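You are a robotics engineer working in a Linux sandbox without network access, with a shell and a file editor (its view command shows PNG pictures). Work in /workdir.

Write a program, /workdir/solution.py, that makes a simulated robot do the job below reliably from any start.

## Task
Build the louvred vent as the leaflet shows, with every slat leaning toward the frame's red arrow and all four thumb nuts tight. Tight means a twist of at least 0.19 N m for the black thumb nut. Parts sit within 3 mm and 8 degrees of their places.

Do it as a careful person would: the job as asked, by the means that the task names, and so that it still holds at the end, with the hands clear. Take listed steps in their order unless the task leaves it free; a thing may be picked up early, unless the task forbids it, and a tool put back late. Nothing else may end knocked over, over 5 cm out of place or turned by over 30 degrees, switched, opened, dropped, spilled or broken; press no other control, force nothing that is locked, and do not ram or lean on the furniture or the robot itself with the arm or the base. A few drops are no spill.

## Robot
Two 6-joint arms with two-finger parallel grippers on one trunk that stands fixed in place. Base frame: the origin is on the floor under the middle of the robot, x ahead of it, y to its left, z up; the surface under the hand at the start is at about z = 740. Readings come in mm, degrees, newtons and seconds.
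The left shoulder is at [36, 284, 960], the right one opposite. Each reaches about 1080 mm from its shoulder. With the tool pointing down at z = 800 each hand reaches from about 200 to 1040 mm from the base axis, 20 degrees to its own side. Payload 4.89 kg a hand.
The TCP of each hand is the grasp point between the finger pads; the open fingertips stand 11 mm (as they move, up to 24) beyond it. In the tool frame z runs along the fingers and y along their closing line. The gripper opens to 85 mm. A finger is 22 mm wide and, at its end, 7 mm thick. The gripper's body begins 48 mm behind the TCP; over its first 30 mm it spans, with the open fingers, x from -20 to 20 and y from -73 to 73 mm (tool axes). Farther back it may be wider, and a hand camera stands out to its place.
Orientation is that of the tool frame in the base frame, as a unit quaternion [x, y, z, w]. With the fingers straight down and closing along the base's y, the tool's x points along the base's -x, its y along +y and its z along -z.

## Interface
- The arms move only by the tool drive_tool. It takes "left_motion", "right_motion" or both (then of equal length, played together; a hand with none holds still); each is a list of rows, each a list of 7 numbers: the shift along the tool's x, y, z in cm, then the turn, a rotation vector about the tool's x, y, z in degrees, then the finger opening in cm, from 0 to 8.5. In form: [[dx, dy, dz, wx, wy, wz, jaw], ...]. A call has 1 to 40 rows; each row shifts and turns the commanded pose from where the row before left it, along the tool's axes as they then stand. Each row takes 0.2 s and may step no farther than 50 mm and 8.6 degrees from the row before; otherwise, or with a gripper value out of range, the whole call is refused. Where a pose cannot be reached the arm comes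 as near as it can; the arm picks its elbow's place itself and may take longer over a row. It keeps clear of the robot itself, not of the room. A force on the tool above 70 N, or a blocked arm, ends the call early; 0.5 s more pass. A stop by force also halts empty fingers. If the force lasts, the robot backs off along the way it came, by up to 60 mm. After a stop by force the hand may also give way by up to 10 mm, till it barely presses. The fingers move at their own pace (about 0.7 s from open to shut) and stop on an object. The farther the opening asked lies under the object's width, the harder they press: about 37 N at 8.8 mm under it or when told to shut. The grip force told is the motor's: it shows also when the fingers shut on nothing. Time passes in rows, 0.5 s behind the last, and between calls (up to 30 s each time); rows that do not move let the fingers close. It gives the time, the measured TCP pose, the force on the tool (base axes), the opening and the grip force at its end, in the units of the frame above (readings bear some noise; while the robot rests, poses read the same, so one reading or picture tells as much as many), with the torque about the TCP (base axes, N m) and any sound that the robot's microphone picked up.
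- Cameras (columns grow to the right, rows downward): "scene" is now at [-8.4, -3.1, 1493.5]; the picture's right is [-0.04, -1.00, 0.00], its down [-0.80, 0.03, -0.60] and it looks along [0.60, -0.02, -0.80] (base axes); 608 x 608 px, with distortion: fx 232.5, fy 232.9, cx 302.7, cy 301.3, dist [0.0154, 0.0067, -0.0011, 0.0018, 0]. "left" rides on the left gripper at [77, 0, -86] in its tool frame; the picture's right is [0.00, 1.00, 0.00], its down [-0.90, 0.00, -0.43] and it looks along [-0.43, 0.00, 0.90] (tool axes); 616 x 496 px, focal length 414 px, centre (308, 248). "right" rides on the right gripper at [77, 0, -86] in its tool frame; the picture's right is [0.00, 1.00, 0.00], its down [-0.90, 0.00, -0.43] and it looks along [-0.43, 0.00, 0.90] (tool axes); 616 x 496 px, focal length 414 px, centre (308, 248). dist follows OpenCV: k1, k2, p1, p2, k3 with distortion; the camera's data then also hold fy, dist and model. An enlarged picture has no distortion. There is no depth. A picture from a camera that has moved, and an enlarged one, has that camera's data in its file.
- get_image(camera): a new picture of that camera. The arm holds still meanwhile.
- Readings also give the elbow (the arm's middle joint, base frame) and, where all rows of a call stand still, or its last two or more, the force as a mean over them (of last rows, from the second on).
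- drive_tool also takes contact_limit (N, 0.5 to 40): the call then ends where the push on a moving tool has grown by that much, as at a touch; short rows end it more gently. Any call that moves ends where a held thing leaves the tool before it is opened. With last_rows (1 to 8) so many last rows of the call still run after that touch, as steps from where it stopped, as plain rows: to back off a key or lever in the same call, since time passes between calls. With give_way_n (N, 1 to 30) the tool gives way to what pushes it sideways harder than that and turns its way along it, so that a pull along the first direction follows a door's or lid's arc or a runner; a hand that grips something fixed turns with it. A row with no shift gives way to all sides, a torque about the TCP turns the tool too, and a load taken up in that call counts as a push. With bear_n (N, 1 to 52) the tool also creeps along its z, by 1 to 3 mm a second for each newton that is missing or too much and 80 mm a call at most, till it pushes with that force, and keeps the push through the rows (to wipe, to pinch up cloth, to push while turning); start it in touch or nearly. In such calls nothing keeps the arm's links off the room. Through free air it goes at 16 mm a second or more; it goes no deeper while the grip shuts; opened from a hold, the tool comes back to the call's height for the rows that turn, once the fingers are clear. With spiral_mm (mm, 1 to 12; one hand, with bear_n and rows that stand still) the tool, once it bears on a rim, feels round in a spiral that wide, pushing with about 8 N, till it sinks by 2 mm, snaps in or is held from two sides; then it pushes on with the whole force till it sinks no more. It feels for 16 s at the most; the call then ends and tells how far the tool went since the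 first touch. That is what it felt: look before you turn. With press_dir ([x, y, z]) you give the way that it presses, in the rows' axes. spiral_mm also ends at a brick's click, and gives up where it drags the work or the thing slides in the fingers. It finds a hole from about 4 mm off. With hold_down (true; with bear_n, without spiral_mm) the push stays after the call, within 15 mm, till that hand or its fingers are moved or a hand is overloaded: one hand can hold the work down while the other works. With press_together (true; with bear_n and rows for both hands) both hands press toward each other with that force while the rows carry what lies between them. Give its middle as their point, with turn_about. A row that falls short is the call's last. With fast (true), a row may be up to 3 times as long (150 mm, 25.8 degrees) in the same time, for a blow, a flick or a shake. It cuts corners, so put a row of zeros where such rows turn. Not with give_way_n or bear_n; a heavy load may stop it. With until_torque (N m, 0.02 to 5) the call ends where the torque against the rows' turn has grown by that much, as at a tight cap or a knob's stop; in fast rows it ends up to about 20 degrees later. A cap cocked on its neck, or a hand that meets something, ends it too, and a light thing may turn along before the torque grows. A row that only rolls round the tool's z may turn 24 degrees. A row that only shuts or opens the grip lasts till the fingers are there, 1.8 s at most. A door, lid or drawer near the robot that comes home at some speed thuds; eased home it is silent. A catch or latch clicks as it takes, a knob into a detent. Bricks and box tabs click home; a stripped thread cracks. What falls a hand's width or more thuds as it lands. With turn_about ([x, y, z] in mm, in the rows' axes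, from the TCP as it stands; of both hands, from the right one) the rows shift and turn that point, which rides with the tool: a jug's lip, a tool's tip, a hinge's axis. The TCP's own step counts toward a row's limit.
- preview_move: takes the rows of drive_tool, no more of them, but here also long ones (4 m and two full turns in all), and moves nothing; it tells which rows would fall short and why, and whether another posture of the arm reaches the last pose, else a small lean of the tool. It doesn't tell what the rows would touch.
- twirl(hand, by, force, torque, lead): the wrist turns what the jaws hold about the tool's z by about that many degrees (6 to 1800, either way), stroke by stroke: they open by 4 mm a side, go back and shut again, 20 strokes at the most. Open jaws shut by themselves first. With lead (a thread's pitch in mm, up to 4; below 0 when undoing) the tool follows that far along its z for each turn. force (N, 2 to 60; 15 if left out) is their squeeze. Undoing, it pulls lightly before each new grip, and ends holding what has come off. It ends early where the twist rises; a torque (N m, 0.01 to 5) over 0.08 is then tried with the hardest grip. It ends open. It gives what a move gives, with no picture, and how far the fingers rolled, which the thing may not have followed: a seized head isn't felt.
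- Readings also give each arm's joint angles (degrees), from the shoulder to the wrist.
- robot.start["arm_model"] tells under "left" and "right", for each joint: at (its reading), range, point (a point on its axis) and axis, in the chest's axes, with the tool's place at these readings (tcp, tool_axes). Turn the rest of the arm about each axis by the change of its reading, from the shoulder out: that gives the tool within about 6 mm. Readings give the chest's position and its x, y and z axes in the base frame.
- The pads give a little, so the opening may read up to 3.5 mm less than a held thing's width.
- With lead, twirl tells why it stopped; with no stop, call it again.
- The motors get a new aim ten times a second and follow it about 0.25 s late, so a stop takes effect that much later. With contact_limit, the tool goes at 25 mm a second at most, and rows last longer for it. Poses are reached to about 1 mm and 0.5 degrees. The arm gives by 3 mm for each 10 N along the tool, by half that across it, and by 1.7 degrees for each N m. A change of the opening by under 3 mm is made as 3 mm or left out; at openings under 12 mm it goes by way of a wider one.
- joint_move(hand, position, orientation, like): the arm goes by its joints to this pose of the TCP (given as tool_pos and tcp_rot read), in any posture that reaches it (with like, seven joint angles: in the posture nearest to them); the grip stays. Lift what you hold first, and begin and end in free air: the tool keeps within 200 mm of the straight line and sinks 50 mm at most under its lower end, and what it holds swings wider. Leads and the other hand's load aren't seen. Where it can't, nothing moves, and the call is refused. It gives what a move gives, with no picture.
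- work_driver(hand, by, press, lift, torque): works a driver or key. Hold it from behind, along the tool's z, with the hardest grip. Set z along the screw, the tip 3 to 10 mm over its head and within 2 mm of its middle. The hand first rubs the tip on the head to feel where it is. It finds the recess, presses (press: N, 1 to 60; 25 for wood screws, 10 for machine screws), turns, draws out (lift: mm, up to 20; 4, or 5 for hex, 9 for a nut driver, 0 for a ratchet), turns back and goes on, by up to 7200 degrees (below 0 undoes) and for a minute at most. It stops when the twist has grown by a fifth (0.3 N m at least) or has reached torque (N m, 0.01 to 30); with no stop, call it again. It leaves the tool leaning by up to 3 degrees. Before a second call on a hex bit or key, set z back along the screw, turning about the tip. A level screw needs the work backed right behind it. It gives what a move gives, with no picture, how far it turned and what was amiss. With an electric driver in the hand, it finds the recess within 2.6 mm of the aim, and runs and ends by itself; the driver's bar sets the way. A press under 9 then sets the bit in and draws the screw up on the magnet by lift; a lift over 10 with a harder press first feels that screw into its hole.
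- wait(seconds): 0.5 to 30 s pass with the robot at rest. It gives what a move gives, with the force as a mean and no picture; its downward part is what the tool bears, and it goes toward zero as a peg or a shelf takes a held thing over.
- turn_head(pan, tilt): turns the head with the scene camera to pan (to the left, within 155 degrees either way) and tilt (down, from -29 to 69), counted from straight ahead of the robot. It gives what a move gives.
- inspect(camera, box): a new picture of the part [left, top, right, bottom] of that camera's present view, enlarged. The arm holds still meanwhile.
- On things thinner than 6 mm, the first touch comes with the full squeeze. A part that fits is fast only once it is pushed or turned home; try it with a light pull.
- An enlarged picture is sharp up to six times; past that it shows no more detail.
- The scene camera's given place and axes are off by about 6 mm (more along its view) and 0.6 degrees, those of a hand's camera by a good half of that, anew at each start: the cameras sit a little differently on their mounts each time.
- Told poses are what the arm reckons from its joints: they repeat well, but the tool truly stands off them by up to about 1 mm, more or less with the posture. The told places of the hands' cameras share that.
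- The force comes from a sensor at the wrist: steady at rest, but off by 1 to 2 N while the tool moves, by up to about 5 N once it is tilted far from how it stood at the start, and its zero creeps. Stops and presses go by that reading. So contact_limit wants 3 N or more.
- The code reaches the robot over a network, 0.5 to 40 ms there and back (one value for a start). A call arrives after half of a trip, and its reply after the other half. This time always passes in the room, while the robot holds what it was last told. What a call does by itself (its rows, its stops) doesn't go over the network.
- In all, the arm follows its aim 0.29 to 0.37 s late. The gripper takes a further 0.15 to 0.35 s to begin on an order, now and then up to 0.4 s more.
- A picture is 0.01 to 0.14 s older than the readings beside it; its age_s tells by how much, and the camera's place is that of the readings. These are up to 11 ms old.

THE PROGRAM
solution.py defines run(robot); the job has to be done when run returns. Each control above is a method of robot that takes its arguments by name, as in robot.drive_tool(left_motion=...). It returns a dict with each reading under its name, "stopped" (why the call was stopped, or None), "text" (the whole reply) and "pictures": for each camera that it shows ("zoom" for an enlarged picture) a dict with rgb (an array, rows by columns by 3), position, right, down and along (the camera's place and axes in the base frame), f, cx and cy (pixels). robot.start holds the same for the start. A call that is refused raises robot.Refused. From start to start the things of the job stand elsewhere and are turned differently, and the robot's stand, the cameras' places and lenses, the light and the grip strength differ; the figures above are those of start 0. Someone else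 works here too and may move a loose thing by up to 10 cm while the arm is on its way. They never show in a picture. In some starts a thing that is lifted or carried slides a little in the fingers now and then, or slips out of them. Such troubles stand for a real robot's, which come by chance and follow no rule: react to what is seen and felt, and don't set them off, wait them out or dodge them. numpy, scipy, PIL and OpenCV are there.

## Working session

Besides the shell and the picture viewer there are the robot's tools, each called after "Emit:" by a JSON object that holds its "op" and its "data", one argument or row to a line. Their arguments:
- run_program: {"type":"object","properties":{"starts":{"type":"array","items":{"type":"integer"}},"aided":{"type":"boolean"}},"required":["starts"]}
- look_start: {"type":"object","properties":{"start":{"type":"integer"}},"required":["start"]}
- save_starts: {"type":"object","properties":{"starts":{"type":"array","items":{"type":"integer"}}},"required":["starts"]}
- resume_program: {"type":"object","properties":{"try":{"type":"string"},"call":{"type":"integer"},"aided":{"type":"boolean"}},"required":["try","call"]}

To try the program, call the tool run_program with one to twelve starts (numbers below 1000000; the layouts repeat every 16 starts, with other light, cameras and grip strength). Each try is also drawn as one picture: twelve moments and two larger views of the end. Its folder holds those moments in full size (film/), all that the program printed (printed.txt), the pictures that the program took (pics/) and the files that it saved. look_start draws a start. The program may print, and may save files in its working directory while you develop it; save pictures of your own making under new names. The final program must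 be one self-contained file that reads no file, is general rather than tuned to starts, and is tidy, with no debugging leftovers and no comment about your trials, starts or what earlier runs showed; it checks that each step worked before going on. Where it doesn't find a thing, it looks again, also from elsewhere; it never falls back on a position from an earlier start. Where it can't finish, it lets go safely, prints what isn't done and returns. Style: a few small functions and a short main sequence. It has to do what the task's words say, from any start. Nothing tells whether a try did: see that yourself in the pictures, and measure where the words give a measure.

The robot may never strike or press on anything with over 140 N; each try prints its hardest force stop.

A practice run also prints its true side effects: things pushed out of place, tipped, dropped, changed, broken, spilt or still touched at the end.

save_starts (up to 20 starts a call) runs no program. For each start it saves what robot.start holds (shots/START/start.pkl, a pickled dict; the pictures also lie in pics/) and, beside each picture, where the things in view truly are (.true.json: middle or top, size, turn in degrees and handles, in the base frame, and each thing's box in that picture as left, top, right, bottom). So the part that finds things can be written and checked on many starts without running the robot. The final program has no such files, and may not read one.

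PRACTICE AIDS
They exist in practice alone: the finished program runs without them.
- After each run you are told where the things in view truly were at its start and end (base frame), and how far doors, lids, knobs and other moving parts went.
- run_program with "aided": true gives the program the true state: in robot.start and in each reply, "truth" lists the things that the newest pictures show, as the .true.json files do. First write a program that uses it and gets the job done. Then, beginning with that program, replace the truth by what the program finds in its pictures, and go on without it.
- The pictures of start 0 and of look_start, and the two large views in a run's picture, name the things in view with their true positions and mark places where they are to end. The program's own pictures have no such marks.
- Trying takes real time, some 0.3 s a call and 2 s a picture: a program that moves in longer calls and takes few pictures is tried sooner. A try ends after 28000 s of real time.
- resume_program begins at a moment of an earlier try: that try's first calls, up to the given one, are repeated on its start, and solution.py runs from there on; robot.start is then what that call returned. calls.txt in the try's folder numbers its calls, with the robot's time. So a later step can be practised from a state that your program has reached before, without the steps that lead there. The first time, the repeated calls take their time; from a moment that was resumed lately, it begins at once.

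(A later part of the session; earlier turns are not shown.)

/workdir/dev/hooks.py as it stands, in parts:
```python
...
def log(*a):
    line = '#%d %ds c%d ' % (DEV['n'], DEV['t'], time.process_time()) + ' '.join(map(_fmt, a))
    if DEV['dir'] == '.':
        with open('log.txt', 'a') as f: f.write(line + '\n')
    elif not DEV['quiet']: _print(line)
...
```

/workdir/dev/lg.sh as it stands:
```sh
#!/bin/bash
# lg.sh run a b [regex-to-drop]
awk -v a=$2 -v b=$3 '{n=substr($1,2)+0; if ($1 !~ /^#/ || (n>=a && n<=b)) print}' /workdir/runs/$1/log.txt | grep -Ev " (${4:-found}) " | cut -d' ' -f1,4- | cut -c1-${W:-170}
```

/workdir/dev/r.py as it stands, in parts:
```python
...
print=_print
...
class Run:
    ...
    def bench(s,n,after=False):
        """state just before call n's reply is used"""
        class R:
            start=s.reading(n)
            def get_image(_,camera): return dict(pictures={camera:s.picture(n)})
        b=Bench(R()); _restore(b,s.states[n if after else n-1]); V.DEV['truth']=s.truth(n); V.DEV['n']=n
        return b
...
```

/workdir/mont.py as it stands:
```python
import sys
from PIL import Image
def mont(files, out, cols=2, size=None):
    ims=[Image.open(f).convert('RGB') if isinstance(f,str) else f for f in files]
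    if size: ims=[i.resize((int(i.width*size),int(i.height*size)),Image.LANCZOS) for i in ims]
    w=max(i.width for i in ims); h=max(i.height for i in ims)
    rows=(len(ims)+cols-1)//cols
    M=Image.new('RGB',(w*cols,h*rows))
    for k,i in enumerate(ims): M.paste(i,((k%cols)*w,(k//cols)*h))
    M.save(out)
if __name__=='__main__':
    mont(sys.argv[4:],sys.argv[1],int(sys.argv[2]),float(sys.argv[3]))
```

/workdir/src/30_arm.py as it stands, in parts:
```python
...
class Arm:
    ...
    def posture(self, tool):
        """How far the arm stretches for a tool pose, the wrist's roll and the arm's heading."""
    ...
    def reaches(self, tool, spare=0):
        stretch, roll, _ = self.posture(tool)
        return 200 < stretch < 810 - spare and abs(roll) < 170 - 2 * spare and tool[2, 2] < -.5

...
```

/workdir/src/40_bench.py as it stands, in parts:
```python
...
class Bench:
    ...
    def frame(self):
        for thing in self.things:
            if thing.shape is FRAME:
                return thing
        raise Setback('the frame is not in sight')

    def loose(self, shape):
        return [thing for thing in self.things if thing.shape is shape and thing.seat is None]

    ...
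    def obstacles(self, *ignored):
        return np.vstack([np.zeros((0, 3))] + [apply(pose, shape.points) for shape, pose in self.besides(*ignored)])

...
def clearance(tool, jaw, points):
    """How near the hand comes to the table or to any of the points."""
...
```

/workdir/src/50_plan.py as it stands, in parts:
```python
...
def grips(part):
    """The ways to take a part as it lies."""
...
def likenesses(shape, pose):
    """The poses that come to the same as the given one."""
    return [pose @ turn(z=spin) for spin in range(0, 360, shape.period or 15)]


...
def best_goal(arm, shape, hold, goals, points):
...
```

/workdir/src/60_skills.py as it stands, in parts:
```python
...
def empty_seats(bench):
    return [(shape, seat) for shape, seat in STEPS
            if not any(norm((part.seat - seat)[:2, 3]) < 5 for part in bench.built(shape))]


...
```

View /workdir/tmp/a.png

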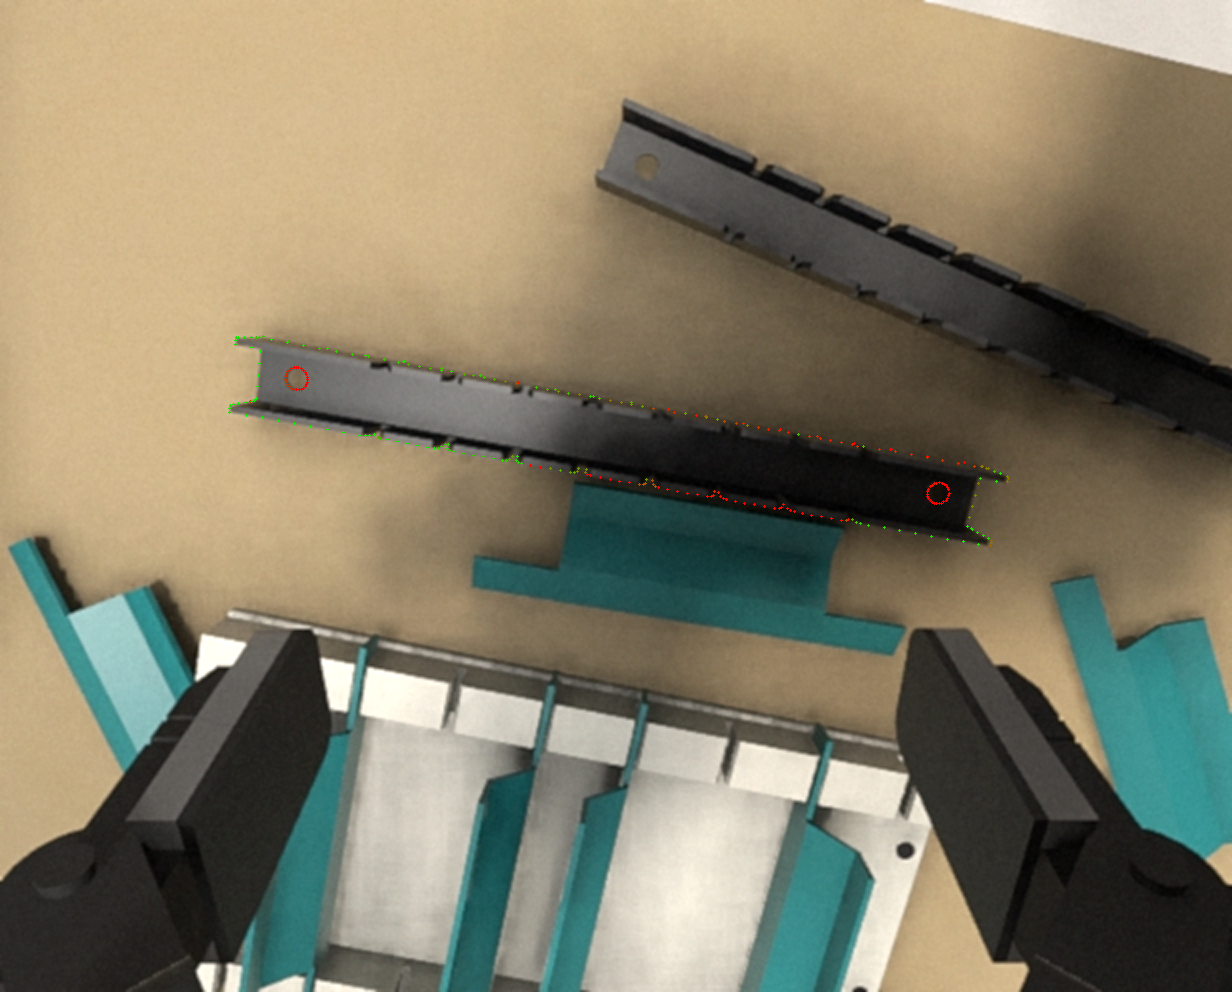

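```bash
cd /workdir && W=190 dev/lg.sh 016_start2 41 75 "found|frame"; echo; W=190 dev/lg.sh 016_start2 222 262 "found|frame"; echo;  W=190 dev/lg.sh 016_start2 490 508 "found [lgprs][a-z]*|frame"
```

```text
#41 survey leaflet:1 frame:1 guard:1 pin plate:1 rack:1 comb:2 slat:8 nut:4 sleeve:4
#41 ===== comb [  0. -58.  12.]
#41 plan 0.38 [comb [514.3 237.3 750. ] yaw 5.9 tilt -0.0 pitch -0.0 m0.93 (true [-1.3 -0.3  0. ] y-84 t0) left [-42.     0.    20.06] [34 0.00 False]]
#43 inspect comb [513.3 237.3 750. ] yaw 6.1 tilt -0.0 pitch -0.0 (true [-0.3 -0.3  0. ] y-84 t0) 0.59
#43 plan 0.38 [comb [513.3 237.3 750. ] yaw 6.1 tilt -0.0 pitch -0.0 m0.93 (true [-0.3 -0.3  0. ] y-84 t0) left [-42.     0.    20.06] [34 0.00 False]]
#45 last look comb [513.5 237.  749.2] yaw 6.1 tilt -1.6 pitch 0.0 m0.93 (true [-0.5 -0.   0.8] y-84 t0) 0.72
#48 at grip [0.05 0.4  0.37] [0.2 0.4 0.5]
#49 gripped 22.1 [-0.2 -0.2  1.2]
#50 lifted 22.1 [-0.4  0.1 -1.9] [-0.09 -0.05  0.  ]
#51 hold -0.0 -0.2 0.0 -0.1 0.0 0.2 0.62 0.62 TRUE [-0.1 -0.2 -1.1] tilt 1 height 21
#52 stopped [540.8 119.  860.4] [-0.6 -0.1  0.4] 0.0 the held thing left the tool; 
#52 PRINT Looking again: the left hand was stopped on its way: stopped in row 4 (left hand): the held thing left the tool; the commanded pose is now the measured one
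#63 survey leaflet:1 frame:1 guard:1 pin plate:1 rack:1 comb:2 slat:8 nut:4 sleeve:4
#63 ===== comb [  0. -58.  12.]
#63 plan 0.38 [comb [594.6 213.3 750. ] yaw 175.8 tilt 0.0 pitch 0.0 m0.92 (true [-0.6 -0.3  0. ] y-94 t0) left [-42.     0.    20.06] [34 0.00 False]]
#65 inspect comb [593.7 213.6 750. ] yaw 176.1 tilt 0.0 pitch 0.0 (true [ 0.3 -0.6  0. ] y-94 t0) 0.57
#65 plan 0.38 [comb [593.7 213.6 750. ] yaw 176.1 tilt 0.0 pitch 0.0 m0.92 (true [ 0.3 -0.6  0. ] y-94 t0) left [-42.     0.    20.06] [34 0.00 False]]
#67 last look comb [594.2 213.1 749.2] yaw 176.1 tilt 2.4 pitch -0.1 m0.92 (true [-0.2 -0.1  0.8] y-94 t0) 0.75
#70 at grip [-0.04  0.06 -0.2 ] [0.  0.  0.7]
#71 gripped 22.1 [-0.5  0.2  1.4]
#72 lifted 22.1 [-0.5  0.1 -2. ] [ 0.07 -0.07  0.  ]
#73 hold -0.4 0.2 -0.0 0.1 0.0 0.1 0.46 0.53 TRUE [ 0.3 -0.  -0.8] tilt 1 height 21
#75 hold -0.0 -0.1 0.5 0.5 -0.0 -0.1 0.77 0.77 TRUE [ 0.4 -0.4 -0.6] tilt 2 height 21

#223 seat [ 0.48 -0.09  0.85] [-0.18  2.88 -0.11] 0.77 slat [671.6 -92.8 768.9] yaw -102.4 tilt 2.9 pitch -0.2 (true [ 0.4 -0.2 -0.9] y-103 t3)
#223 ===== slat [37.65  0.   28.  ]
#223 plan 1.34 [slat [725.  326.9 769.1] yaw 90.1 tilt 2.6 pitch 0.2 m0.81 (true [ 0.   0.1 -0.1] y90 t3) left [ 0.   -6.15 33.11] [14 0.00 False]]
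#225 inspect slat [725.1 327.6 770.1] yaw 90.4 tilt -0.0 pitch 0.3 (true [-0.1 -0.6 -1.1] y90 t3) 0.75
#225 plan 1.34 [slat [725.1 327.6 770.1] yaw 90.4 tilt -0.0 pitch 0.3 m0.81 (true [-0.1 -0.6 -1.1] y90 t3) left [ 0.   -6.15 33.11] [14 0.00 False]]
#227 last look slat [725.  327.2 769.3] yaw 90.1 tilt 2.5 pitch -0.0 m0.81 (true [-0.  -0.2 -0.3] y90 t3) 0.76
#230 at grip [0.27 0.07 0.36] [-0.1  0.5  0.6]
#231 gripped 1.9 [-0.2 -0.5  0.8]
#232 lifted 1.9 [ 0.2  0.1 -0.5] [-0.03  0.05  0.  ]
#233 hold -0.5 0.1 0.0 0.1 1.6 0.1 0.63 0.66 TRUE [-0.1 -0.6  0.6] tilt 0 height 40
#234 stopped [ 666.7 -118.6  836. ] [ 0.7 -0.1  0.7] 0.0 the held thing left the tool;
#234 PRINT Looking again: the left hand was stopped on its way: stopped in row 28 (left hand): the held thing left the tool; the commanded pose is now the measured one
#245 survey leaflet:1 frame:1 guard:1 pin plate:1 rack:1 comb:0 slat:3 nut:4 sleeve:4
#245 ===== slat [37.65  0.   28.  ]
#245 plan -33.51 [slat [ 666.  -112.8  769. ] yaw -102.3 tilt 3.7 pitch -0.2 m0.80 (true [-0.  -0.2 -1. ] y-103 t3) left [ 0.    6.15 33.11] [12 0.50 False]]
#247 inspect slat [ 665.8 -113.1  769.4] yaw -102.4 tilt 1.4 pitch -0.0 (true [ 0.2  0.1 -1.4] y-103 t3) 0.68
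#247 plan -39.33 [slat [ 665.8 -113.1  769.4] yaw -102.4 tilt 1.4 pitch -0.0 m0.80 (true [ 0.2  0.1 -1.4] y-103 t3) left [ 0.    6.15 33.11] [12 0.50 False]]
#249 last look slat [ 665.6 -113.   768.7] yaw -102.4 tilt 2.6 pitch 0.0 m0.80 (true [ 0.4  0.  -0.7] y-103 t3) 0.77
#253 at grip [-0.25  0.06 -0.14] [-0.4  0.1  0.6]
#254 gripped 1.9 [0.1 1.1 1.2]
#255 lifted 1.9 [ 0.2  0.2 -0.7] [-0.03  0.05 -0.01]
#256 hold -0.0 -0.0 1.3 -0.4 -0.0 -0.1 0.65 0.66 TRUE [-0.5 -0.2 -0.4] tilt 0 height 40
#258 hold -0.0 0.0 -0.0 -0.0 -0.0 -0.0 0.69 0.69 TRUE [-0.1 -0.1 -0.4] tilt 0 height 40
#262 stopped [ 666.5 -118.4  802.4] [-0.2  0.   1. ] 1.9 the force on the tool changed

#490 stopped [ 597.7 -164.7  827.2] [-0.7 -0.2  0. ] 24.5 the force on the tool changed
#491 lowered, short by -1.22 [-3.7 -2.6  3.5] [-0.17  0.03 -0.01]
#495 seat [-0.37 -0.51  0.16] [ 0.01 -0.02 -0.  ] 0.83 nut [ 596.9 -165.1  806.2] yaw -102.3 tilt -0.0 pitch 0.0
#495 ===== nut [-104.   58.   66.]
#495 plan 0.63 [nut [ 491.3 -389.1  748. ] yaw 0.5 tilt 0.0 pitch 0.0 m0.63 right [ 0.    0.   19.83] [36 0.00 False]]
#497 inspect nut [ 498.  -391.5  750.6] yaw 178.8 tilt 42.0 pitch 0.0 0.73
#497 plan inf None
#497 plan inf None
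#497 PRINT Looking again: no hand can get at a nut
#506 survey leaflet:1 frame:1 guard:0 pin plate:1 rack:1 comb:0 slat:0 nut:1 sleeve:0
#506 found nut [ 491.4 -389.1  748. ] yaw 0.3 tilt 0.0 pitch 0.0 m0.61 (true [ 5.6 -2.9  2. ] y-156 t44)
#506 ===== nut [-104.   58.   66.]
#506 plan 0.60 [nut [ 491.4 -389.1  748. ] yaw 0.3 tilt 0.0 pitch 0.0 m0.61 (true [ 5.6 -2.9  2. ] y-156 t44) right [ 0.    0.   19.83] [36 0.00 False]]
#508 inspect nut [ 498.1 -391.3  750.6] yaw 179.0 tilt 42.0 pitch 0.0 (true [-1.1 -0.7 -0.6] y-156 t44) 0.72
#508 plan inf None
#508 plan inf None
#508 PRINT Looking again: no hand can get at a nut
```

```bash
cd /workdir && python mont.py tmp/a.png 2 1 runs/016_start2/v0497_inspect.jpg runs/016_start7/v050[01]_*.jpg runs/016_start5/v0320*.jpg runs/016_start5/v0331*.jpg; ls runs/016_start7/v05* runs/016_start5/v03[2-5]*; W=190 dev/lg.sh 016_start7 495 511 "found [lgprs][a-z]*|frame";  W=190 dev/lg.sh 016_start5 318 341 "found [lgprn][a-z]*|frame"
```

```text
runs/016_start5/v0320_seat.jpg
runs/016_start5/v0329_survey.jpg
runs/016_start5/v0331_inspect.jpg
runs/016_start5/v0340_survey.jpg
runs/016_start5/v0348_survey.jpg
runs/016_start5/v0356_survey.jpg
runs/016_start7/v0501_seat.jpg
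runs/016_start7/v0510_survey.jpg
runs/016_start7/v0518_survey.jpg
runs/016_start7/v0526_survey.jpg
runs/016_start7/v0534_survey.jpg
#496 stopped [ 579.7 -234.8  821.6] [0.2 0.  1. ] 24.0 the force on the tool changed
#497 lowered, short by -2.53 [-3.6 -0.5  3.6] [-0.01  0.1  -0.01]
#501 seat [-0.24  0.56 -0.67] [ 0.04 -0.   -0.  ] 0.81 nut [ 580.3 -235.1  805.3] yaw -88.2 tilt -0.0 pitch 0.0
#501 ===== nut [-104.   58.   66.]
#501 plan inf None
#501 plan inf None
#501 PRINT Looking again: no hand can get at a nut
#510 survey leaflet:1 frame:1 guard:0 pin plate:1 rack:1 comb:0 slat:0 nut:1 sleeve:0
#510 found nut [ 558.8 -475.5  753. ] yaw -29.2 tilt 90.0 pitch 0.0 m0.53 (true [ 3.2 -2.5 -2. ] y31 t46)
#510 ===== nut [-104.   58.   66.]
#510 plan inf None
#510 plan inf None
#510 PRINT Looking again: no hand can get at a nut
#320 seat [-0.16  0.18  0.93] [-0.02 -0.05 -0.  ] 0.80 sleeve [ 785.7 -128.4  767.8] yaw -88.5 tilt -0.0 pitch -0.0 (true [ 0.3  0.4 -0.8] y113 t0)
#320 ===== sleeve [104. -58.  27.]
#320 plan inf None
#320 plan inf None
#320 PRINT Looking again: no hand can get at a sleeve
#329 survey leaflet:1 frame:1 guard:1 pin plate:1 rack:1 comb:0 slat:0 nut:4 sleeve:2
#329 found sleeve [ 636.4 -448.4  747. ] yaw 91.0 tilt 90.0 pitch 0.0 m0.67 (true [ 0.6 -0.6 -1. ] y1 t90)
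#329 found sleeve [756.9  94.8 763. ] yaw -0.3 tilt 0.0 pitch 0.0 m0.45
#329 ===== sleeve [104. -58.  27.]
#329 plan -49.69 [sleeve [756.9  94.8 763. ] yaw -0.3 tilt 0.0 pitch 0.0 m0.45 left [ 0.    0.   29.29] [24 0.00 False]]
#331 inspect sleeve [759.5  83.3 763. ] yaw -0.2 tilt 0.0 pitch 0.0 0.13
#331 PRINT Looking again: the sleeve is not where it was
#340 survey leaflet:1 frame:1 guard:1 pin plate:1 rack:1 comb:0 slat:0 nut:4 sleeve:1
#340 found sleeve [ 636.4 -448.3  747. ] yaw 91.2 tilt 90.0 pitch 0.0 m0.71 (true [ 0.6 -0.7 -1. ] y1 t90)
#340 ===== sleeve [104. -58.  27.]
#340 plan inf None
#340 plan inf None
#340 PRINT Looking again: no hand can get at a sleeve
```

View /workdir/tmp/a.png

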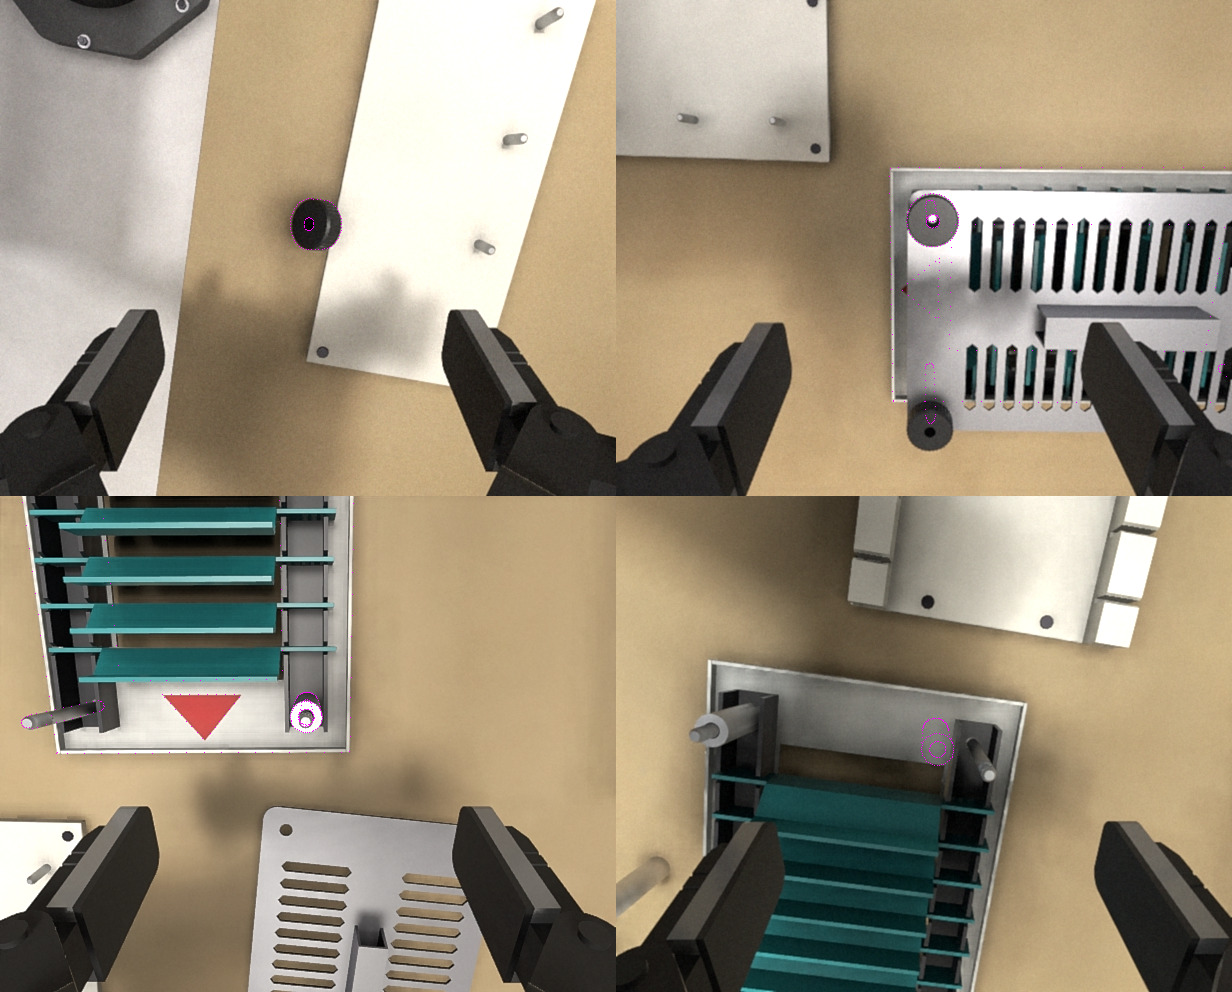

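```bash
cd /workdir && export OMP_NUM_THREADS=1 && cat > dev/t22.py <<'EOF'
from r import *
r=Run(sys.argv[1]); n=int(sys.argv[2]); b=r.bench(n,True)
shape,seat=empty_seats(b)[0]
for part in b.loose(shape):
    log(part); pts=b.obstacles(part)
    for g in grips(part):
      for arm in b.arms:
        if arm.posture(g.tool)[0]<900: print(arm.side,g.tool[:3,3],g.tool[:3,2],g.jaw,'%.1f'%g.cost,g.by_ear,np.array(arm.posture(g.tool)).round(),arm.reaches(g.tool,4),'%.1f'%clearance(g.tool,g.jaw,pts),'%.1f'%best_goal(arm,shape,g.hold,[(0,p) for p in likenesses(shape,b.frame.pose@seat)],pts)[0])
EOF
python dev/t22.py 016_start2 497 | grep -v ^left; W=190 dev/lg.sh 016_start8 236 298 "found [lgprn][a-z]*|frame|found sleeve"; W=190 dev/lg.sh 016_start11 220 278 "found [lgprn][a-z]*|frame|found sleeve"
```

```text
#497 0s c0 nut [ 498.  -391.5  750.6] yaw 178.8 tilt 42.0 pitch 0.0 m0.63
right [ 479.15 -391.1   753.71] [ 1.   -0.02 -0.05] 36 11.5 False [315.   2. -37.] False -9.0 0.0
right [ 479.15 -391.1   753.71] [ 1.   -0.02 -0.05] 32 12.5 False [315.   2. -37.] False -9.0 0.0
right [ 479.56 -391.11  756.62] [ 0.97 -0.02 -0.22] 36 10.8 False [266.   9. -35.] False -9.0 0.0
right [ 479.56 -391.11  756.62] [ 0.97 -0.02 -0.22] 32 11.8 False [266.   9. -35.] False -9.0 0.0
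right [ 479.25 -391.1   750.78] [ 0.99 -0.02  0.12] 36 14.2 False [365.  -5. -37.] False -9.0 0.0
right [ 479.25 -391.1   750.78] [ 0.99 -0.02  0.12] 32 15.2 False [365.  -5. -37.] False -9.0 0.0
right [ 481.1  -391.14  760.73] [ 0.88 -0.02 -0.47] 36 9.8 False [203.  15. -31.] False -9.0 0.0
right [ 481.1  -391.14  760.73] [ 0.88 -0.02 -0.47] 32 10.8 False [203.  15. -31.] False -9.0 0.0
right [ 479.15 -391.1   753.71] [ 1.   -0.02 -0.05] 36 11.5 False [ 315. -178.  -37.] False -9.0 0.0
right [ 479.15 -391.1   753.71] [ 1.   -0.02 -0.05] 32 12.5 False [ 315. -178.  -37.] False -9.0 0.0
right [ 479.56 -391.11  756.62] [ 0.97 -0.02 -0.22] 36 10.8 False [ 266. -171.  -35.] False -9.0 0.0
right [ 479.56 -391.11  756.62] [ 0.97 -0.02 -0.22] 32 11.8 False [ 266. -171.  -35.] False -9.0 0.0
right [ 479.25 -391.1   750.78] [ 0.99 -0.02  0.12] 36 14.2 False [365. 175. -37.] False -9.0 0.1
right [ 479.25 -391.1   750.78] [ 0.99 -0.02  0.12] 32 15.2 False [365. 175. -37.] False -9.0 0.1
right [ 481.1  -391.14  760.73] [ 0.88 -0.02 -0.47] 36 9.8 False [ 203. -165.  -31.] False 4.8 0.0
right [ 481.1  -391.14  760.73] [ 0.88 -0.02 -0.47] 32 10.8 False [ 203. -165.  -31.] False -9.0 0.0
#236 stopped [ 830.1 -242.2  801.4] [-0.6 -1.4  1.2] 2.0 the force on the tool changed
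#237 lowered, short by 1.12 [-2.4 -1.8  7.5] [ 0.23 -0.12 -0.02]
#241 seat [0.5  0.33 0.91] [ 0.22  2.33 -0.27] 0.83 slat [ 793.5 -237.5  768.9] yaw -89.5 tilt 2.3 pitch 0.2 (true [ 0.5  0.5 -0.9] y-90 t2)
#241 ===== slat [58.65  0.   28.  ]
#241 plan inf None
#241 plan 0.80 [slat [825.2 226.7 768.8] yaw 90.0 tilt 1.9 pitch 0.2 m0.77 (true [-0.2  0.3  0.2] y90 t3) left [ 0.   -6.15 33.11] [14 0.00 False]]
#244 inspect slat [825.2 227.3 770. ] yaw 89.9 tilt 2.1 pitch 0.0 (true [-0.2 -0.3 -1. ] y90 t3) 0.80
#244 plan inf None
#244 plan 0.80 [slat [825.2 227.3 770. ] yaw 89.9 tilt 2.1 pitch 0.0 m0.77 (true [-0.2 -0.3 -1. ] y90 t3) left [ 0.   -6.15 33.11] [14 0.00 False]]
#246 last look slat [825.4 227.5 770.6] yaw 89.9 tilt 2.4 pitch 0.5 m0.77 (true [-0.4 -0.5 -1.6] y90 t3) 0.78
#250 at grip [-0.42  0.03  0.23] [ 0.5 -0.2  0.9]
#251 gripped 2.0 [ 0.4 -0.5  1.1]
#252 lifted 2.0 [ 0.4 -0.1 -0.2] [-0.01  0.06  0.  ]
#253 hold -0.0 0.2 -0.0 -0.1 -0.0 0.1 0.65 0.65 TRUE [-0.1 -1.3  1.6] tilt 0 height 40
#253 set down slat [630.    0.  754.5] yaw 0.0 tilt 30.0 pitch 0.0
#257 stopped [652.4  -0.4 781.5] [ 0.3  0.6 -0.3] 2.0 the force on the tool changed 
#258 lowered, short by 1.13 [0.6 0.3 1.9] [-0.06  0.18  0.08]
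#260 PRINT Looking again: a slat had to be set down on its way
#269 survey leaflet:1 frame:1 guard:1 pin plate:1 rack:1 comb:0 slat:2 nut:4 sleeve:4
#269 found slat [630.6  -0.2 743.4] yaw 0.5 tilt 65.2 pitch -0.0 m0.93 (true [-0.6  0.2  0.6] y1 t66)
#269 found slat [802.6 297.3 743.4] yaw 106.9 tilt 65.2 pitch 0.2 m0.90 (true [-0.6 -0.3  0.6] y107 t66)
#269 ===== slat [58.65  0.   28.  ]
#269 plan 2.98 [slat [630.6  -0.2 743.4] yaw 0.5 tilt 65.2 pitch -0.0 m0.93 (true [-0.6  0.2  0.6] y1 t66) right [60.   -6.15 10.11] [20 2.00 True]]
#271 inspect slat [629.8  -0.1 744.2] yaw 0.5 tilt 65.5 pitch -0.1 (true [ 0.2  0.1 -0.2] y1 t66) 0.92
#271 plan 2.98 [slat [629.8  -0.1 744.2] yaw 0.5 tilt 65.5 pitch -0.1 m0.93 (true [ 0.2  0.1 -0.2] y1 t66) right [60.   -6.15 10.11] [20 2.00 True]]
#273 last look slat [629.7  -0.1 744.1] yaw 0.5 tilt 66.2 pitch -0.5 m0.93 (true [ 0.3  0.1 -0.1] y1 t66) 0.94
#276 at grip [ 0.18  0.34 -0.06] [-0.1  0.4  0.1]
#277 gripped 2.0 [-0.2 -1.2  2.9]
#278 lifted 2.0 [ 0.  -0.9 -0.9] [ 0.18  0.   -0.01]
#279 hold -0.0 0.2 -4.4 -0.1 0.0 -0.0 0.60 0.81 TRUE [0. 0. 0.] tilt 1 height 41
#281 hold -0.0 0.1 -0.0 -0.1 0.0 -0.0 0.70 0.70 TRUE [ 0.4  0.  -0.2] tilt 0 height 40
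#283 stopped [ 853.8 -251.3  785.9] [0.2 0.2 1.2] 2.0 the force on the tool changed
#284 lowered, short by -0.93 [-2.6 -0.3  9.7] [-0.04  0.03  0.  ]
#288 seat [ 0.57 -0.42  0.77] [ 0.15  2.35 -0.24] 0.83 slat [ 793.2 -258.6  768.8] yaw -89.5 tilt 2.3 pitch 0.1 (true [-0.2  0.6 -0.8] y-90 t2)
#288 ===== slat [79.65  0.   28.  ]
#288 plan inf None
#288 plan inf None
#288 PRINT Looking again: no hand can get at a slat
#297 survey leaflet:1 frame:1 guard:1 pin plate:1 rack:1 comb:0 slat:1 nut:4 sleeve:4
#297 found slat [802.6 297.5 743.4] yaw 106.9 tilt 65.3 pitch 0.2 m0.89 (true [-0.6 -0.5  0.6] y107 t66)
#297 ===== slat [79.65  0.   28.  ]
#297 plan inf None
#297 plan inf None
#297 PRINT Looking again: no hand can get at a slat
#221 seat [ 0.26 -0.02  0.84] [-0.16  2.53 -0.03] 0.85 slat [867.  -77.3 768.9] yaw -90.1 tilt 2.5 pitch -0.2 (true [-0.   0.3 -0.9] y-90 t3)
#221 ===== slat [58.65  0.   28.  ]
#221 plan inf None
#221 plan 2.45 [slat [958.8 135.9 769. ] yaw 98.3 tilt 16.8 pitch -0.1 m0.75 (true [ 15.2   0.1 -12. ] y98 t18) left [-15.    -6.15  33.11] [14 1.18 False]]
#223 inspect slat [973.9 136.7 760.4] yaw 98.3 tilt 17.4 pitch -1.0 (true [ 0.1 -0.7 -3.4] y98 t18) 0.82
#223 plan inf None
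#223 plan 4.43 [slat [973.9 136.7 760.4] yaw 98.3 tilt 17.4 pitch -1.0 m0.75 (true [ 0.1 -0.7 -3.4] y98 t18) left [ 3.62 -6.15 32.63] [14 3.33 False]]
#225 last look slat [974.  136.8 758.3] yaw 98.2 tilt 18.0 pitch 0.1 m0.75 (true [-0.  -0.8 -1.3] y98 t18) 0.85
#228 at grip [ 0.34 -0.07  0.25] [ 0.7  0.6 -0.5]
#229 gripped 2.0 [ 1.  -0.3 -0.4]
#230 lifted 2.0 [ 1.   0.1 -1.9] [-0.03  0.1  -0.02]
#231 hold 0.4 0.0 0.0 0.1 0.0 0.2 0.73 0.74 TRUE [-0.   0.1  0.6] tilt 18 height 42
#231 set down slat [660.    0.  754.5] yaw 0.0 tilt 30.0 pitch 0.0
#236 stopped [681.4   4.6 780. ] [ 0.5 -1.9 -1. ] 2.0 the force on the tool changed 
#237 lowered, short by 0.33 [ 0.2 -2.3  2.4] [ 0.18  0.2  -0.11]
#239 PRINT Looking again: a slat had to be set down on its way
#248 survey leaflet:1 frame:1 guard:1 pin plate:1 rack:1 comb:0 slat:2 nut:4 sleeve:4
#248 found slat [661.    1.1 743.4] yaw 0.7 tilt 65.2 pitch -0.0 m0.94 (true [-0.  -1.1  0.6] y1 t66)
#248 found slat [1043.9  362.5  743.4] yaw 91.7 tilt 65.0 pitch 0.3 m0.86 (true [ 1.1 -0.5  0.6] y91 t66)
#248 ===== slat [58.65  0.   28.  ]
#248 plan 5.13 [slat [661.    1.1 743.4] yaw 0.7 tilt 65.2 pitch -0.0 m0.94 (true [-0.  -1.1  0.6] y1 t66) left [68.    6.15 10.11] [20 4.00 True]]
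#250 inspect slat [661.2   0.4 744.5] yaw 0.6 tilt 65.4 pitch -0.1 (true [-0.2 -0.4 -0.5] y1 t66) 0.92
#250 plan 5.13 [slat [661.2   0.4 744.5] yaw 0.6 tilt 65.4 pitch -0.1 m0.94 (true [-0.2 -0.4 -0.5] y1 t66) left [68.    6.15 10.11] [20 4.00 True]]
#252 last look slat [660.9   0.1 744.9] yaw 0.6 tilt 66.1 pitch -0.1 m0.94 (true [ 0.1 -0.1 -0.9] y1 t66) 0.91
#255 at grip [-0.28  0.22  0.54] [-0.7  0.6  1.2]
#256 gripped 2.0 [ 0.7 -0.6  3.2]
#257 lifted 2.0 [ 0.  -0.4 -1.1] [0.02 0.01 0.01]
#258 hold -0.0 -0.2 -1.7 0.0 0.0 -0.0 0.69 0.82 TRUE [ 0.1 -0.1  0.3] tilt 0 height 40
#260 hold 0.0 -0.1 0.0 0.2 -0.0 0.0 0.81 0.81 TRUE [ 0.4 -0.1  0.1] tilt 0 height 40
#263 stopped [798.5 -92.1 786.2] [ 0.4 -0.4  0.7] 2.0 the force on the tool changed 
#264 lowered, short by -0.64 [-1.7  1.1  8.5] [0.04 0.14 0.01]
#268 seat [ 0.27 -0.11  0.7 ] [-0.25  2.54 -0.01] 0.86 slat [866.7 -98.7 768.7] yaw -90.1 tilt 2.5 pitch -0.2 (true [-0.7  0.7 -0.7] y-90 t3)
#268 ===== slat [79.65  0.   28.  ]
#268 plan inf None
#268 plan inf None
#268 PRINT Looking again: no hand can get at a slat
#277 survey leaflet:1 frame:1 guard:1 pin plate:1 rack:1 comb:0 slat:1 nut:4 sleeve:3
#277 found slat [1043.8  362.5  743.4] yaw 91.7 tilt 65.1 pitch 0.2 m0.86 (true [ 1.2 -0.5  0.6] y91 t66)
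#277 ===== slat [79.65  0.   28.  ]
#277 plan inf None
#277 plan inf None
#277 PRINT Looking again: no hand can get at a slat
```

```bash
cd /workdir && export OMP_NUM_THREADS=1 && python dev/t22.py 016_start8 297 | grep "^left" | grep "True \[" | head -12; python - <<'EOF'
from PIL import Image
from mont import mont
def crop(f,x,y,w=400,h=330):
    a=Image.open(f); u,v=720-y,1200-x; return a.crop((u-w//2,v-h//2,u+w//2,v+h//2)).resize((w*3//2,h*3//2),Image.BICUBIC)
ims=[crop('runs/016_start8/v0297_survey.jpg',800,250),crop('runs/016_start11/v0277_survey.jpg',1000,330),crop('runs/016_start10/v0249_survey.jpg' if 0 else sorted(__import__('glob').glob('runs/016_start10/v02*_survey.jpg'))[0],770,100),crop('runs/016_start7/v0510_survey.jpg',560,-380)]
W=Image.new('RGB',(1200,990))
for i,m in enumerate(ims): W.paste(m,(i%2*600,i//2*495))
W.save('tmp/a.png')
EOF
W=190 dev/lg.sh 016_start10 228 260 "found [lgprn][a-z]*|frame|found sleeve"
```

```text
left [864.66 299.52 764.64] [-0. -0. -1.] 20 6.0 True [ 704. -164.    1.] False 28.4 inf
left [864.66 299.52 764.75] [-0. -0. -1.] 16 8.0 True [ 704. -164.    1.] False 29.5 inf
left [864.66 299.52 764.64] [ 0.  0. -1.] 20 2.0 True [704.  16.   1.] True 28.4 inf
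left [864.66 299.52 764.75] [ 0.  0. -1.] 16 4.0 True [704.  16.   1.] True 29.5 inf
left [749.86 264.57 764.64] [-0. -0. -1.] 20 2.0 True [ 596. -161.   -2.] True 1.2 inf
left [749.86 264.57 764.75] [-0. -0. -1.] 16 4.0 True [ 596. -161.   -2.] True 3.2 inf
left [749.86 264.57 764.64] [ 0.  0. -1.] 20 6.0 True [596.  19.  -2.] True 1.2 inf
left [749.86 264.57 764.75] [ 0.  0. -1.] 16 8.0 True [596.  19.  -2.] True 3.2 inf
left [868.49 300.69 764.64] [-0. -0. -1.] 20 7.0 True [ 708. -164.    1.] False 29.3 inf
left [868.49 300.69 764.75] [-0. -0. -1.] 16 9.0 True [ 708. -164.    1.] False 30.4 inf
left [868.49 300.69 764.64] [ 0.  0. -1.] 20 3.0 True [708.  16.   1.] True 29.3 inf
left [868.49 300.69 764.75] [ 0.  0. -1.] 16 5.0 True [708.  16.   1.] True 30.4 inf
#228 stopped [774.9 -81.6 802.3] [-0.5  0.1  0.8] 1.9 the force on the tool changed
#229 lowered, short by 0.07 [0.6 0.3 7.2] [0.06 0.03 0.  ]
#233 seat [0.69 0.19 1.13] [-0.03  2.51  0.11] 0.89 slat [769.9 -83.9 769.2] yaw 25.4 tilt 2.5 pitch -0.0 (true [ 0.1 -0.1 -1.2] y25 t3)
#233 ===== slat [37.65  0.   28.  ]
#233 plan 7.66 [slat [796.7 391.2 744.7] yaw 167.9 tilt 75.6 pitch -0.2 m0.86 (true [ 0.3 -0.2  0.3] y168 t76) left [68.   -6.15 10.11] [20 4.00 True]]
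#235 inspect slat [796.9 391.  746. ] yaw 168.0 tilt 74.8 pitch -0.2 (true [ 0.1  0.  -1. ] y168 t76) 0.90
#235 plan 7.73 [slat [796.9 391.  746. ] yaw 168.0 tilt 74.8 pitch -0.2 m0.86 (true [ 0.1  0.  -1. ] y168 t76) left [68.   -6.15 10.11] [20 4.00 True]]
#237 last look slat [796.9 391.  746.1] yaw 167.9 tilt 74.5 pitch -0.2 m0.86 (true [ 0.1  0.  -1.1] y168 t76) 0.81
#240 stopped [798.5 320.6 769.5] [-0.3  0.7  1. ] 19.9 the force on the tool changed
#240 at grip [-0.46  0.28 -4.86] [-0.3  0.7  1. ]
#240 PRINT Looking again: the fingers met something on their way down
#249 survey leaflet:1 frame:1 guard:1 pin plate:1 rack:1 comb:0 slat:2 nut:4 sleeve:4
#249 found slat [745.1 417.6 743.4] yaw -177.9 tilt 65.4 pitch -0.2 m0.93 (true [-2.1 -1.6  0.6] y-178 t66)
#249 found slat [800.3 392.4 743.4] yaw 168.0 tilt 75.0 pitch -0.2 m0.92 (true [-3.3 -1.4  1.6] y168 t76)
#249 ===== slat [37.65  0.   28.  ]
#249 plan 17.39 [slat [800.3 392.4 743.4] yaw 168.0 tilt 75.0 pitch -0.2 m0.92 (true [-3.3 -1.4  1.6] y168 t76) left [68.   -6.15 10.11] [16 6.00 True]]
#251 inspect slat [796.8 391.4 745.8] yaw 167.9 tilt 74.9 pitch -0.2 (true [ 0.2 -0.4 -0.8] y168 t76) 0.91
#251 plan 10.76 [slat [796.8 391.4 745.8] yaw 167.9 tilt 74.9 pitch -0.2 m0.92 (true [ 0.2 -0.4 -0.8] y168 t76) left [68.   -6.15 10.11] [20 4.00 True]]
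#253 last look slat [796.9 391.1 746. ] yaw 167.9 tilt 75.4 pitch -0.0 m0.92 (true [ 0.1 -0.1 -1. ] y168 t76) 0.81
#258 stopped [798.4 321.1 769.7] [-0.2 -0.1  1. ] 19.9 the force on the tool changed
#258 at grip [-0.12  0.07 -5.06] [-0.2 -0.1  1. ]
#258 PRINT Looking again: the fingers met something on their way down
```

View /workdir/tmp/a.png

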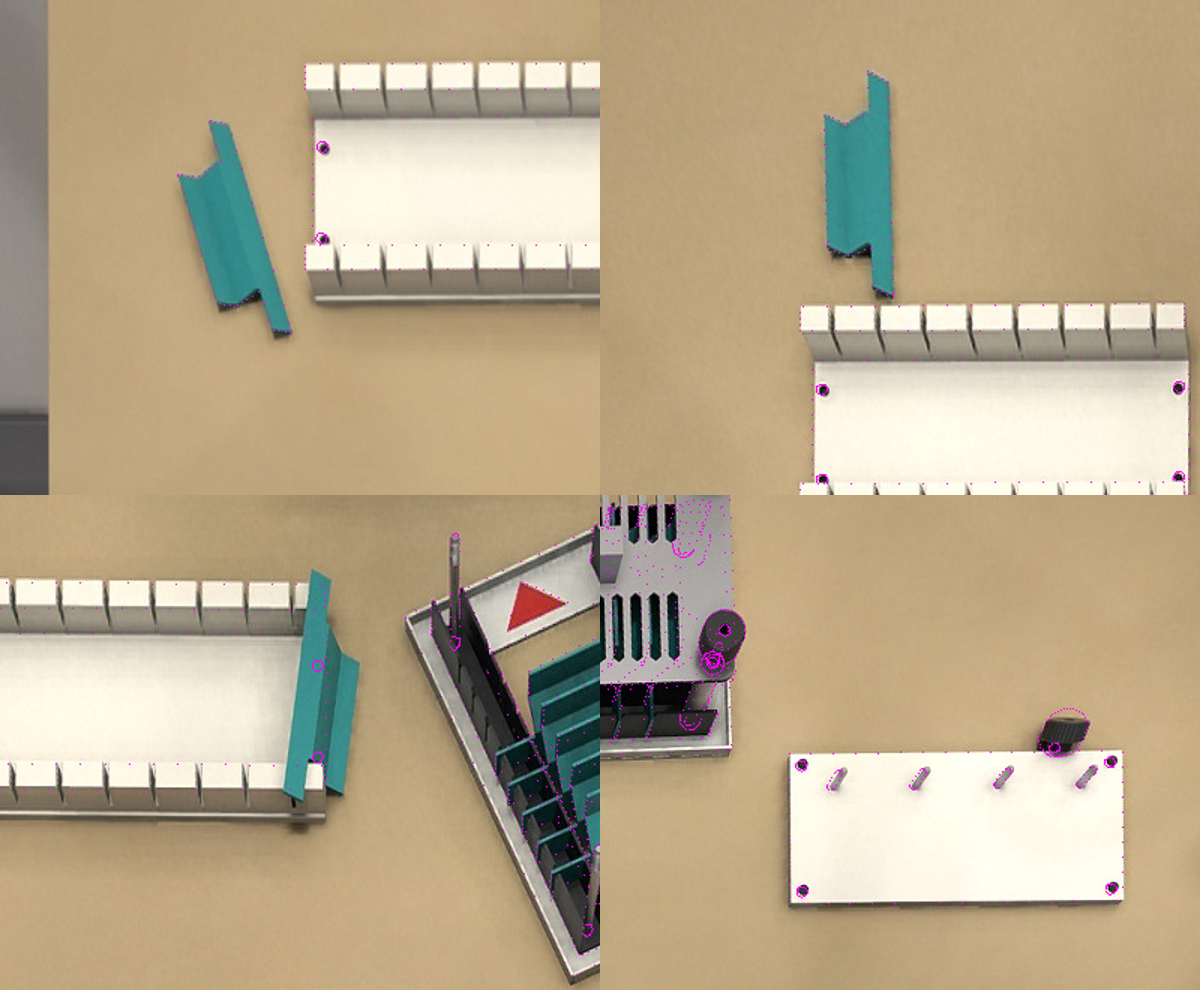

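```bash
cd /workdir && export OMP_NUM_THREADS=1; W=180 dev/lg.sh 016_start0 244 296 "found [lgprn][a-z]*|frame|found sleeve|plan"; echo;  W=180 dev/lg.sh 016_start7 62 82 "found [lgprns][a-z]*|frame|plan"; echo; W=180 dev/lg.sh 016_start7 244 280 "found [lgprn][a-z]*|frame|found sleeve|plan"; echo; W=180 dev/lg.sh 016_start8 62 86 "found [lgprns][a-z]*|frame|plan"
```

```text
#245 seat [ 0.84 -0.01  0.42] [-0.03  2.32 -0.12] 0.79 slat [ 740.9 -165.2  768.4] yaw -92.8 tilt 2.3 pitch -0.0 (true [ 0.1  0.2 -0.4] y-93 t3)
#245 ===== slat [79.65  0.   28.  ]
#247 inspect slat [731.8  73.3 751. ] yaw 101.7 tilt 40.8 pitch -0.3 (true [ 0.2 -0.3  1. ] y102 t41) 0.83
#249 last look slat [731.9  73.2 751.4] yaw 101.7 tilt 40.5 pitch -0.3 m0.86 (true [ 0.1 -0.2  0.6] y102 t41) 0.78
#252 at grip [ 0.49 -0.69  0.24] [-0.5 -0.1  0.6]
#253 gripped 2.0 [-0.4  0.2  3. ]
#254 lifted 2.0 [ 0.  -0.2 -0.9] [ 0.02 -0.02  0.  ]
#255 hold -4.0 0.4 -0.0 0.6 0.0 0.2 0.57 0.72 TRUE [ 4.2 -0.8 -4.9] tilt 0 height 40
#257 hold 0.0 -0.0 0.0 0.1 -0.0 -0.1 0.71 0.71 TRUE [ 4.5 -1.1 -4.6] tilt 1 height 41
#260 stopped [ 684.4 -175.6  785.9] [ 0.2 -0.3  1.2] 2.0 the force on the tool changed 
#261 lowered, short by -0.90 [-1.9  1.3  7.7] [0.07 0.02 0.04]
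#265 seat [0.69 4.15 0.65] [ 0.68  2.13 -0.01] 0.80 slat [ 744.1 -186.2  768.7] yaw -92.7 tilt 2.1 pitch 0.7 (true [-0.1  0.2 -0.7] y-93 t3)
#265 PRINT Looking again: the slat does not sit in its place
#274 survey leaflet:1 frame:1 guard:1 pin plate:1 rack:1 comb:0 slat:1 nut:4 sleeve:4
#274 found slat [ 744.9 -185.5  769. ] yaw -92.4 tilt 1.7 pitch 0.0 m0.75 (true [-0.9 -0.5 -1. ] y-93 t3)
#274 ===== slat [79.65  0.   28.  ]
#276 inspect slat [ 744.2 -185.   769.3] yaw -92.7 tilt 2.5 pitch 0.2 (true [-0.2 -1.  -1.3] y-93 t3) 0.82
#278 last look slat [ 744.2 -185.4  769.7] yaw -92.6 tilt 2.6 pitch -0.0 m0.75 (true [-0.2 -0.6 -1.7] y-93 t3) 0.72
#281 at grip [ 0.09 -0.17  0.36] [-0.6 -0.3  0. ]
#282 gripped 2.0 [-0.6 -0.2 -0.3]
#283 lifted 2.0 [-0.4 -0.4 -1.2] [ 0.08 -0.04  0.  ]
#284 hold -0.4 -0.1 1.5 -0.5 -0.0 -0.0 0.63 0.64 TRUE [ 0.2 -1.4  0.3] tilt 0 height 40
#286 hold -0.0 0.0 -0.0 -0.1 -0.0 -0.1 0.71 0.71 TRUE [-0.1 -0.8  1. ] tilt 1 height 41
#290 stopped [ 739.9 -190.5  802.7] [0.2 0.7 0. ] 2.0 the force on the tool changed
#291 lowered, short by 0.25 [-0.8 -0.7  7.3] [0.14 0.25 0.08]
#295 seat [ 0.55 -0.15  1.46] [0.35 2.75 0.02] 0.81 slat [ 740.5 -185.1  769.5] yaw -92.6 tilt 2.8 pitch 0.3 (true [-0.5 -0.9 -1.5] y-93 t3)
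#295 ===== sleeve [-104.  -58.   27.]

#62 seat [ 0.19  0.17 -0.5 ] [-0.01  0.05  0.13] 0.74 comb [ 579.5 -130.9  751.5] yaw 1.8 tilt 0.0 pitch -0.0 (true [-0.5  0.9  0.5] y92 t0)
#62 ===== comb [ 0. 58. 12.]
#64 inspect comb [485.1 152.3 750. ] yaw 162.2 tilt 0.0 pitch 0.0 (true [-0.1  0.7  0. ] y-108 t0) 0.65
#66 last look comb [485.2 152.5 749.3] yaw 162.2 tilt 1.0 pitch 0.2 m0.91 (true [-0.2  0.5  0.7] y-108 t0) 0.74
#70 stopped [498.2 192.5 780.3] [ 0.5 -0.3 -0.5] 34.0 the force on the tool changed 
#70 at grip [ -0.06   0.75 -11.06] [ 0.5 -0.3 -0.5]
#70 PRINT Looking again: the fingers met something on their way down
#79 survey leaflet:1 frame:1 guard:1 pin plate:1 rack:1 comb:1 slat:8 nut:4 sleeve:4
#79 found comb [526.9 208.5 750. ] yaw 167.0 tilt 0.0 pitch 0.0 m0.90 (true [1.1 1.5 0. ] y-103 t0)
#79 ===== comb [ 0. 58. 12.]
#81 inspect comb [528.3 209.5 750. ] yaw 167.0 tilt 0.0 pitch 0.0 (true [-0.3  0.5  0. ] y-103 t0) 0.63

#246 inspect slat [ 747.3 -140.4  742.7] yaw -174.7 tilt 64.7 pitch 0.2 (true [-0.3  0.4  1.3] y-175 t66) 0.93
#248 last look slat [ 747.1 -140.4  742.8] yaw -174.8 tilt 65.0 pitch 0.1 m0.93 (true [-0.1  0.4  1.2] y-175 t66) 0.93
#251 at grip [-0.32  0.02 -0.26] [ 0.  -0.1 -0.3]
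#252 gripped 2.7 [1.3 0.1 3.3]
#253 lifted 2.0 [ 0.3  0.  -1.2] [-0.05  0.05 -0.01]
#254 hold 4.4 -0.1 -3.2 -1.5 0.0 -0.2 0.59 0.68 TRUE [-2.6  1.1  4.7] tilt 4 height 41
#256 hold 0.0 -0.0 0.0 0.0 -0.0 0.1 0.65 0.65 TRUE [-3.3  0.7  5.8] tilt 3 height 41
#259 stopped [ 703.2 -179.9  784.8] [0.1 0.2 1.3] 2.0 the force on the tool changed
#260 lowered, short by -2.09 [-1.7 -0.5  7. ] [-0.03  0.02  0.03]
#264 seat [0.7  3.65 0.57] [-0.21  2.97  0.41] 0.80 slat [ 642.2 -188.6  768.5] yaw -88.2 tilt 3.0 pitch -0.2 (true [ 0.8  0.6 -0.5] y-88 t3)
#264 PRINT Looking again: the slat does not sit in its place
#273 survey leaflet:1 frame:1 guard:1 pin plate:1 rack:1 comb:0 slat:2 nut:4 sleeve:4
#273 found slat [657.8 381.5 743.4] yaw 69.8 tilt 65.5 pitch 0.0 m0.93 (true [1.2 1.5 0.6] y70 t66)
#273 found slat [ 642.4 -189.2  769. ] yaw -88.2 tilt 1.5 pitch -0.1 m0.80 (true [ 0.6  1.2 -1. ] y-88 t3)
#273 ===== slat [58.65  0.   28.  ]
#275 inspect slat [ 643.2 -188.7  769.1] yaw -88.2 tilt 0.2 pitch 0.1 (true [-0.2  0.7 -1.1] y-88 t3) 0.79
#277 last look slat [ 643.  -188.2  768.5] yaw -88.2 tilt 2.4 pitch 0.1 m0.80 (true [-0.   0.2 -0.5] y-88 t3) 0.78
#280 at grip [ 0.08 -0.33  0.15] [ 0.5 -0.4  0.9]

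#62 seat [ 0.59 -0.36 -1.13] [-0.12 -0.18 -0.07] 0.66 comb [ 735.2 -199.1  750.9] yaw -179.3 tilt -0.2 pitch -0.1 (true [-0.2 -0.9  1.1] y91 t0)
#62 ===== comb [ 0. 58. 12.]
#65 inspect comb [678.3 124.2 750. ] yaw 176.5 tilt 0.0 pitch 0.0 (true [-0.3 -0.2  0. ] y-93 t0) 0.57
#67 last look comb [678.3 124.  749.5] yaw 176.5 tilt 1.3 pitch -0.2 m0.73 (true [-0.3  0.   0.5] y-93 t0) 0.71
#70 at grip [ 0.01 -0.33  0.15] [0.3 0.  0. ]
#71 gripped 0.0 [ 0.4  0.2 -0.2]
#72 lifted 0.0 [ 0.4 -0.6 -0.8] [ 0.09  0.04 -0.02]
#72 PRINT Looking again: the fingers have no hold of the comb
#83 survey leaflet:1 frame:1 guard:1 pin plate:1 rack:1 comb:1 slat:8 nut:4 sleeve:4
#83 found comb [629.1 162.6 750. ] yaw 174.3 tilt 0.0 pitch 0.0 m0.89 (true [-0.1 -0.6  0. ] y-96 t0)
#83 ===== comb [ 0. 58. 12.]
#85 inspect comb [629.1 161.9 750. ] yaw 174.4 tilt 0.0 pitch 0.0 (true [-0.1  0.1  0. ] y-96 t0) 0.65
```

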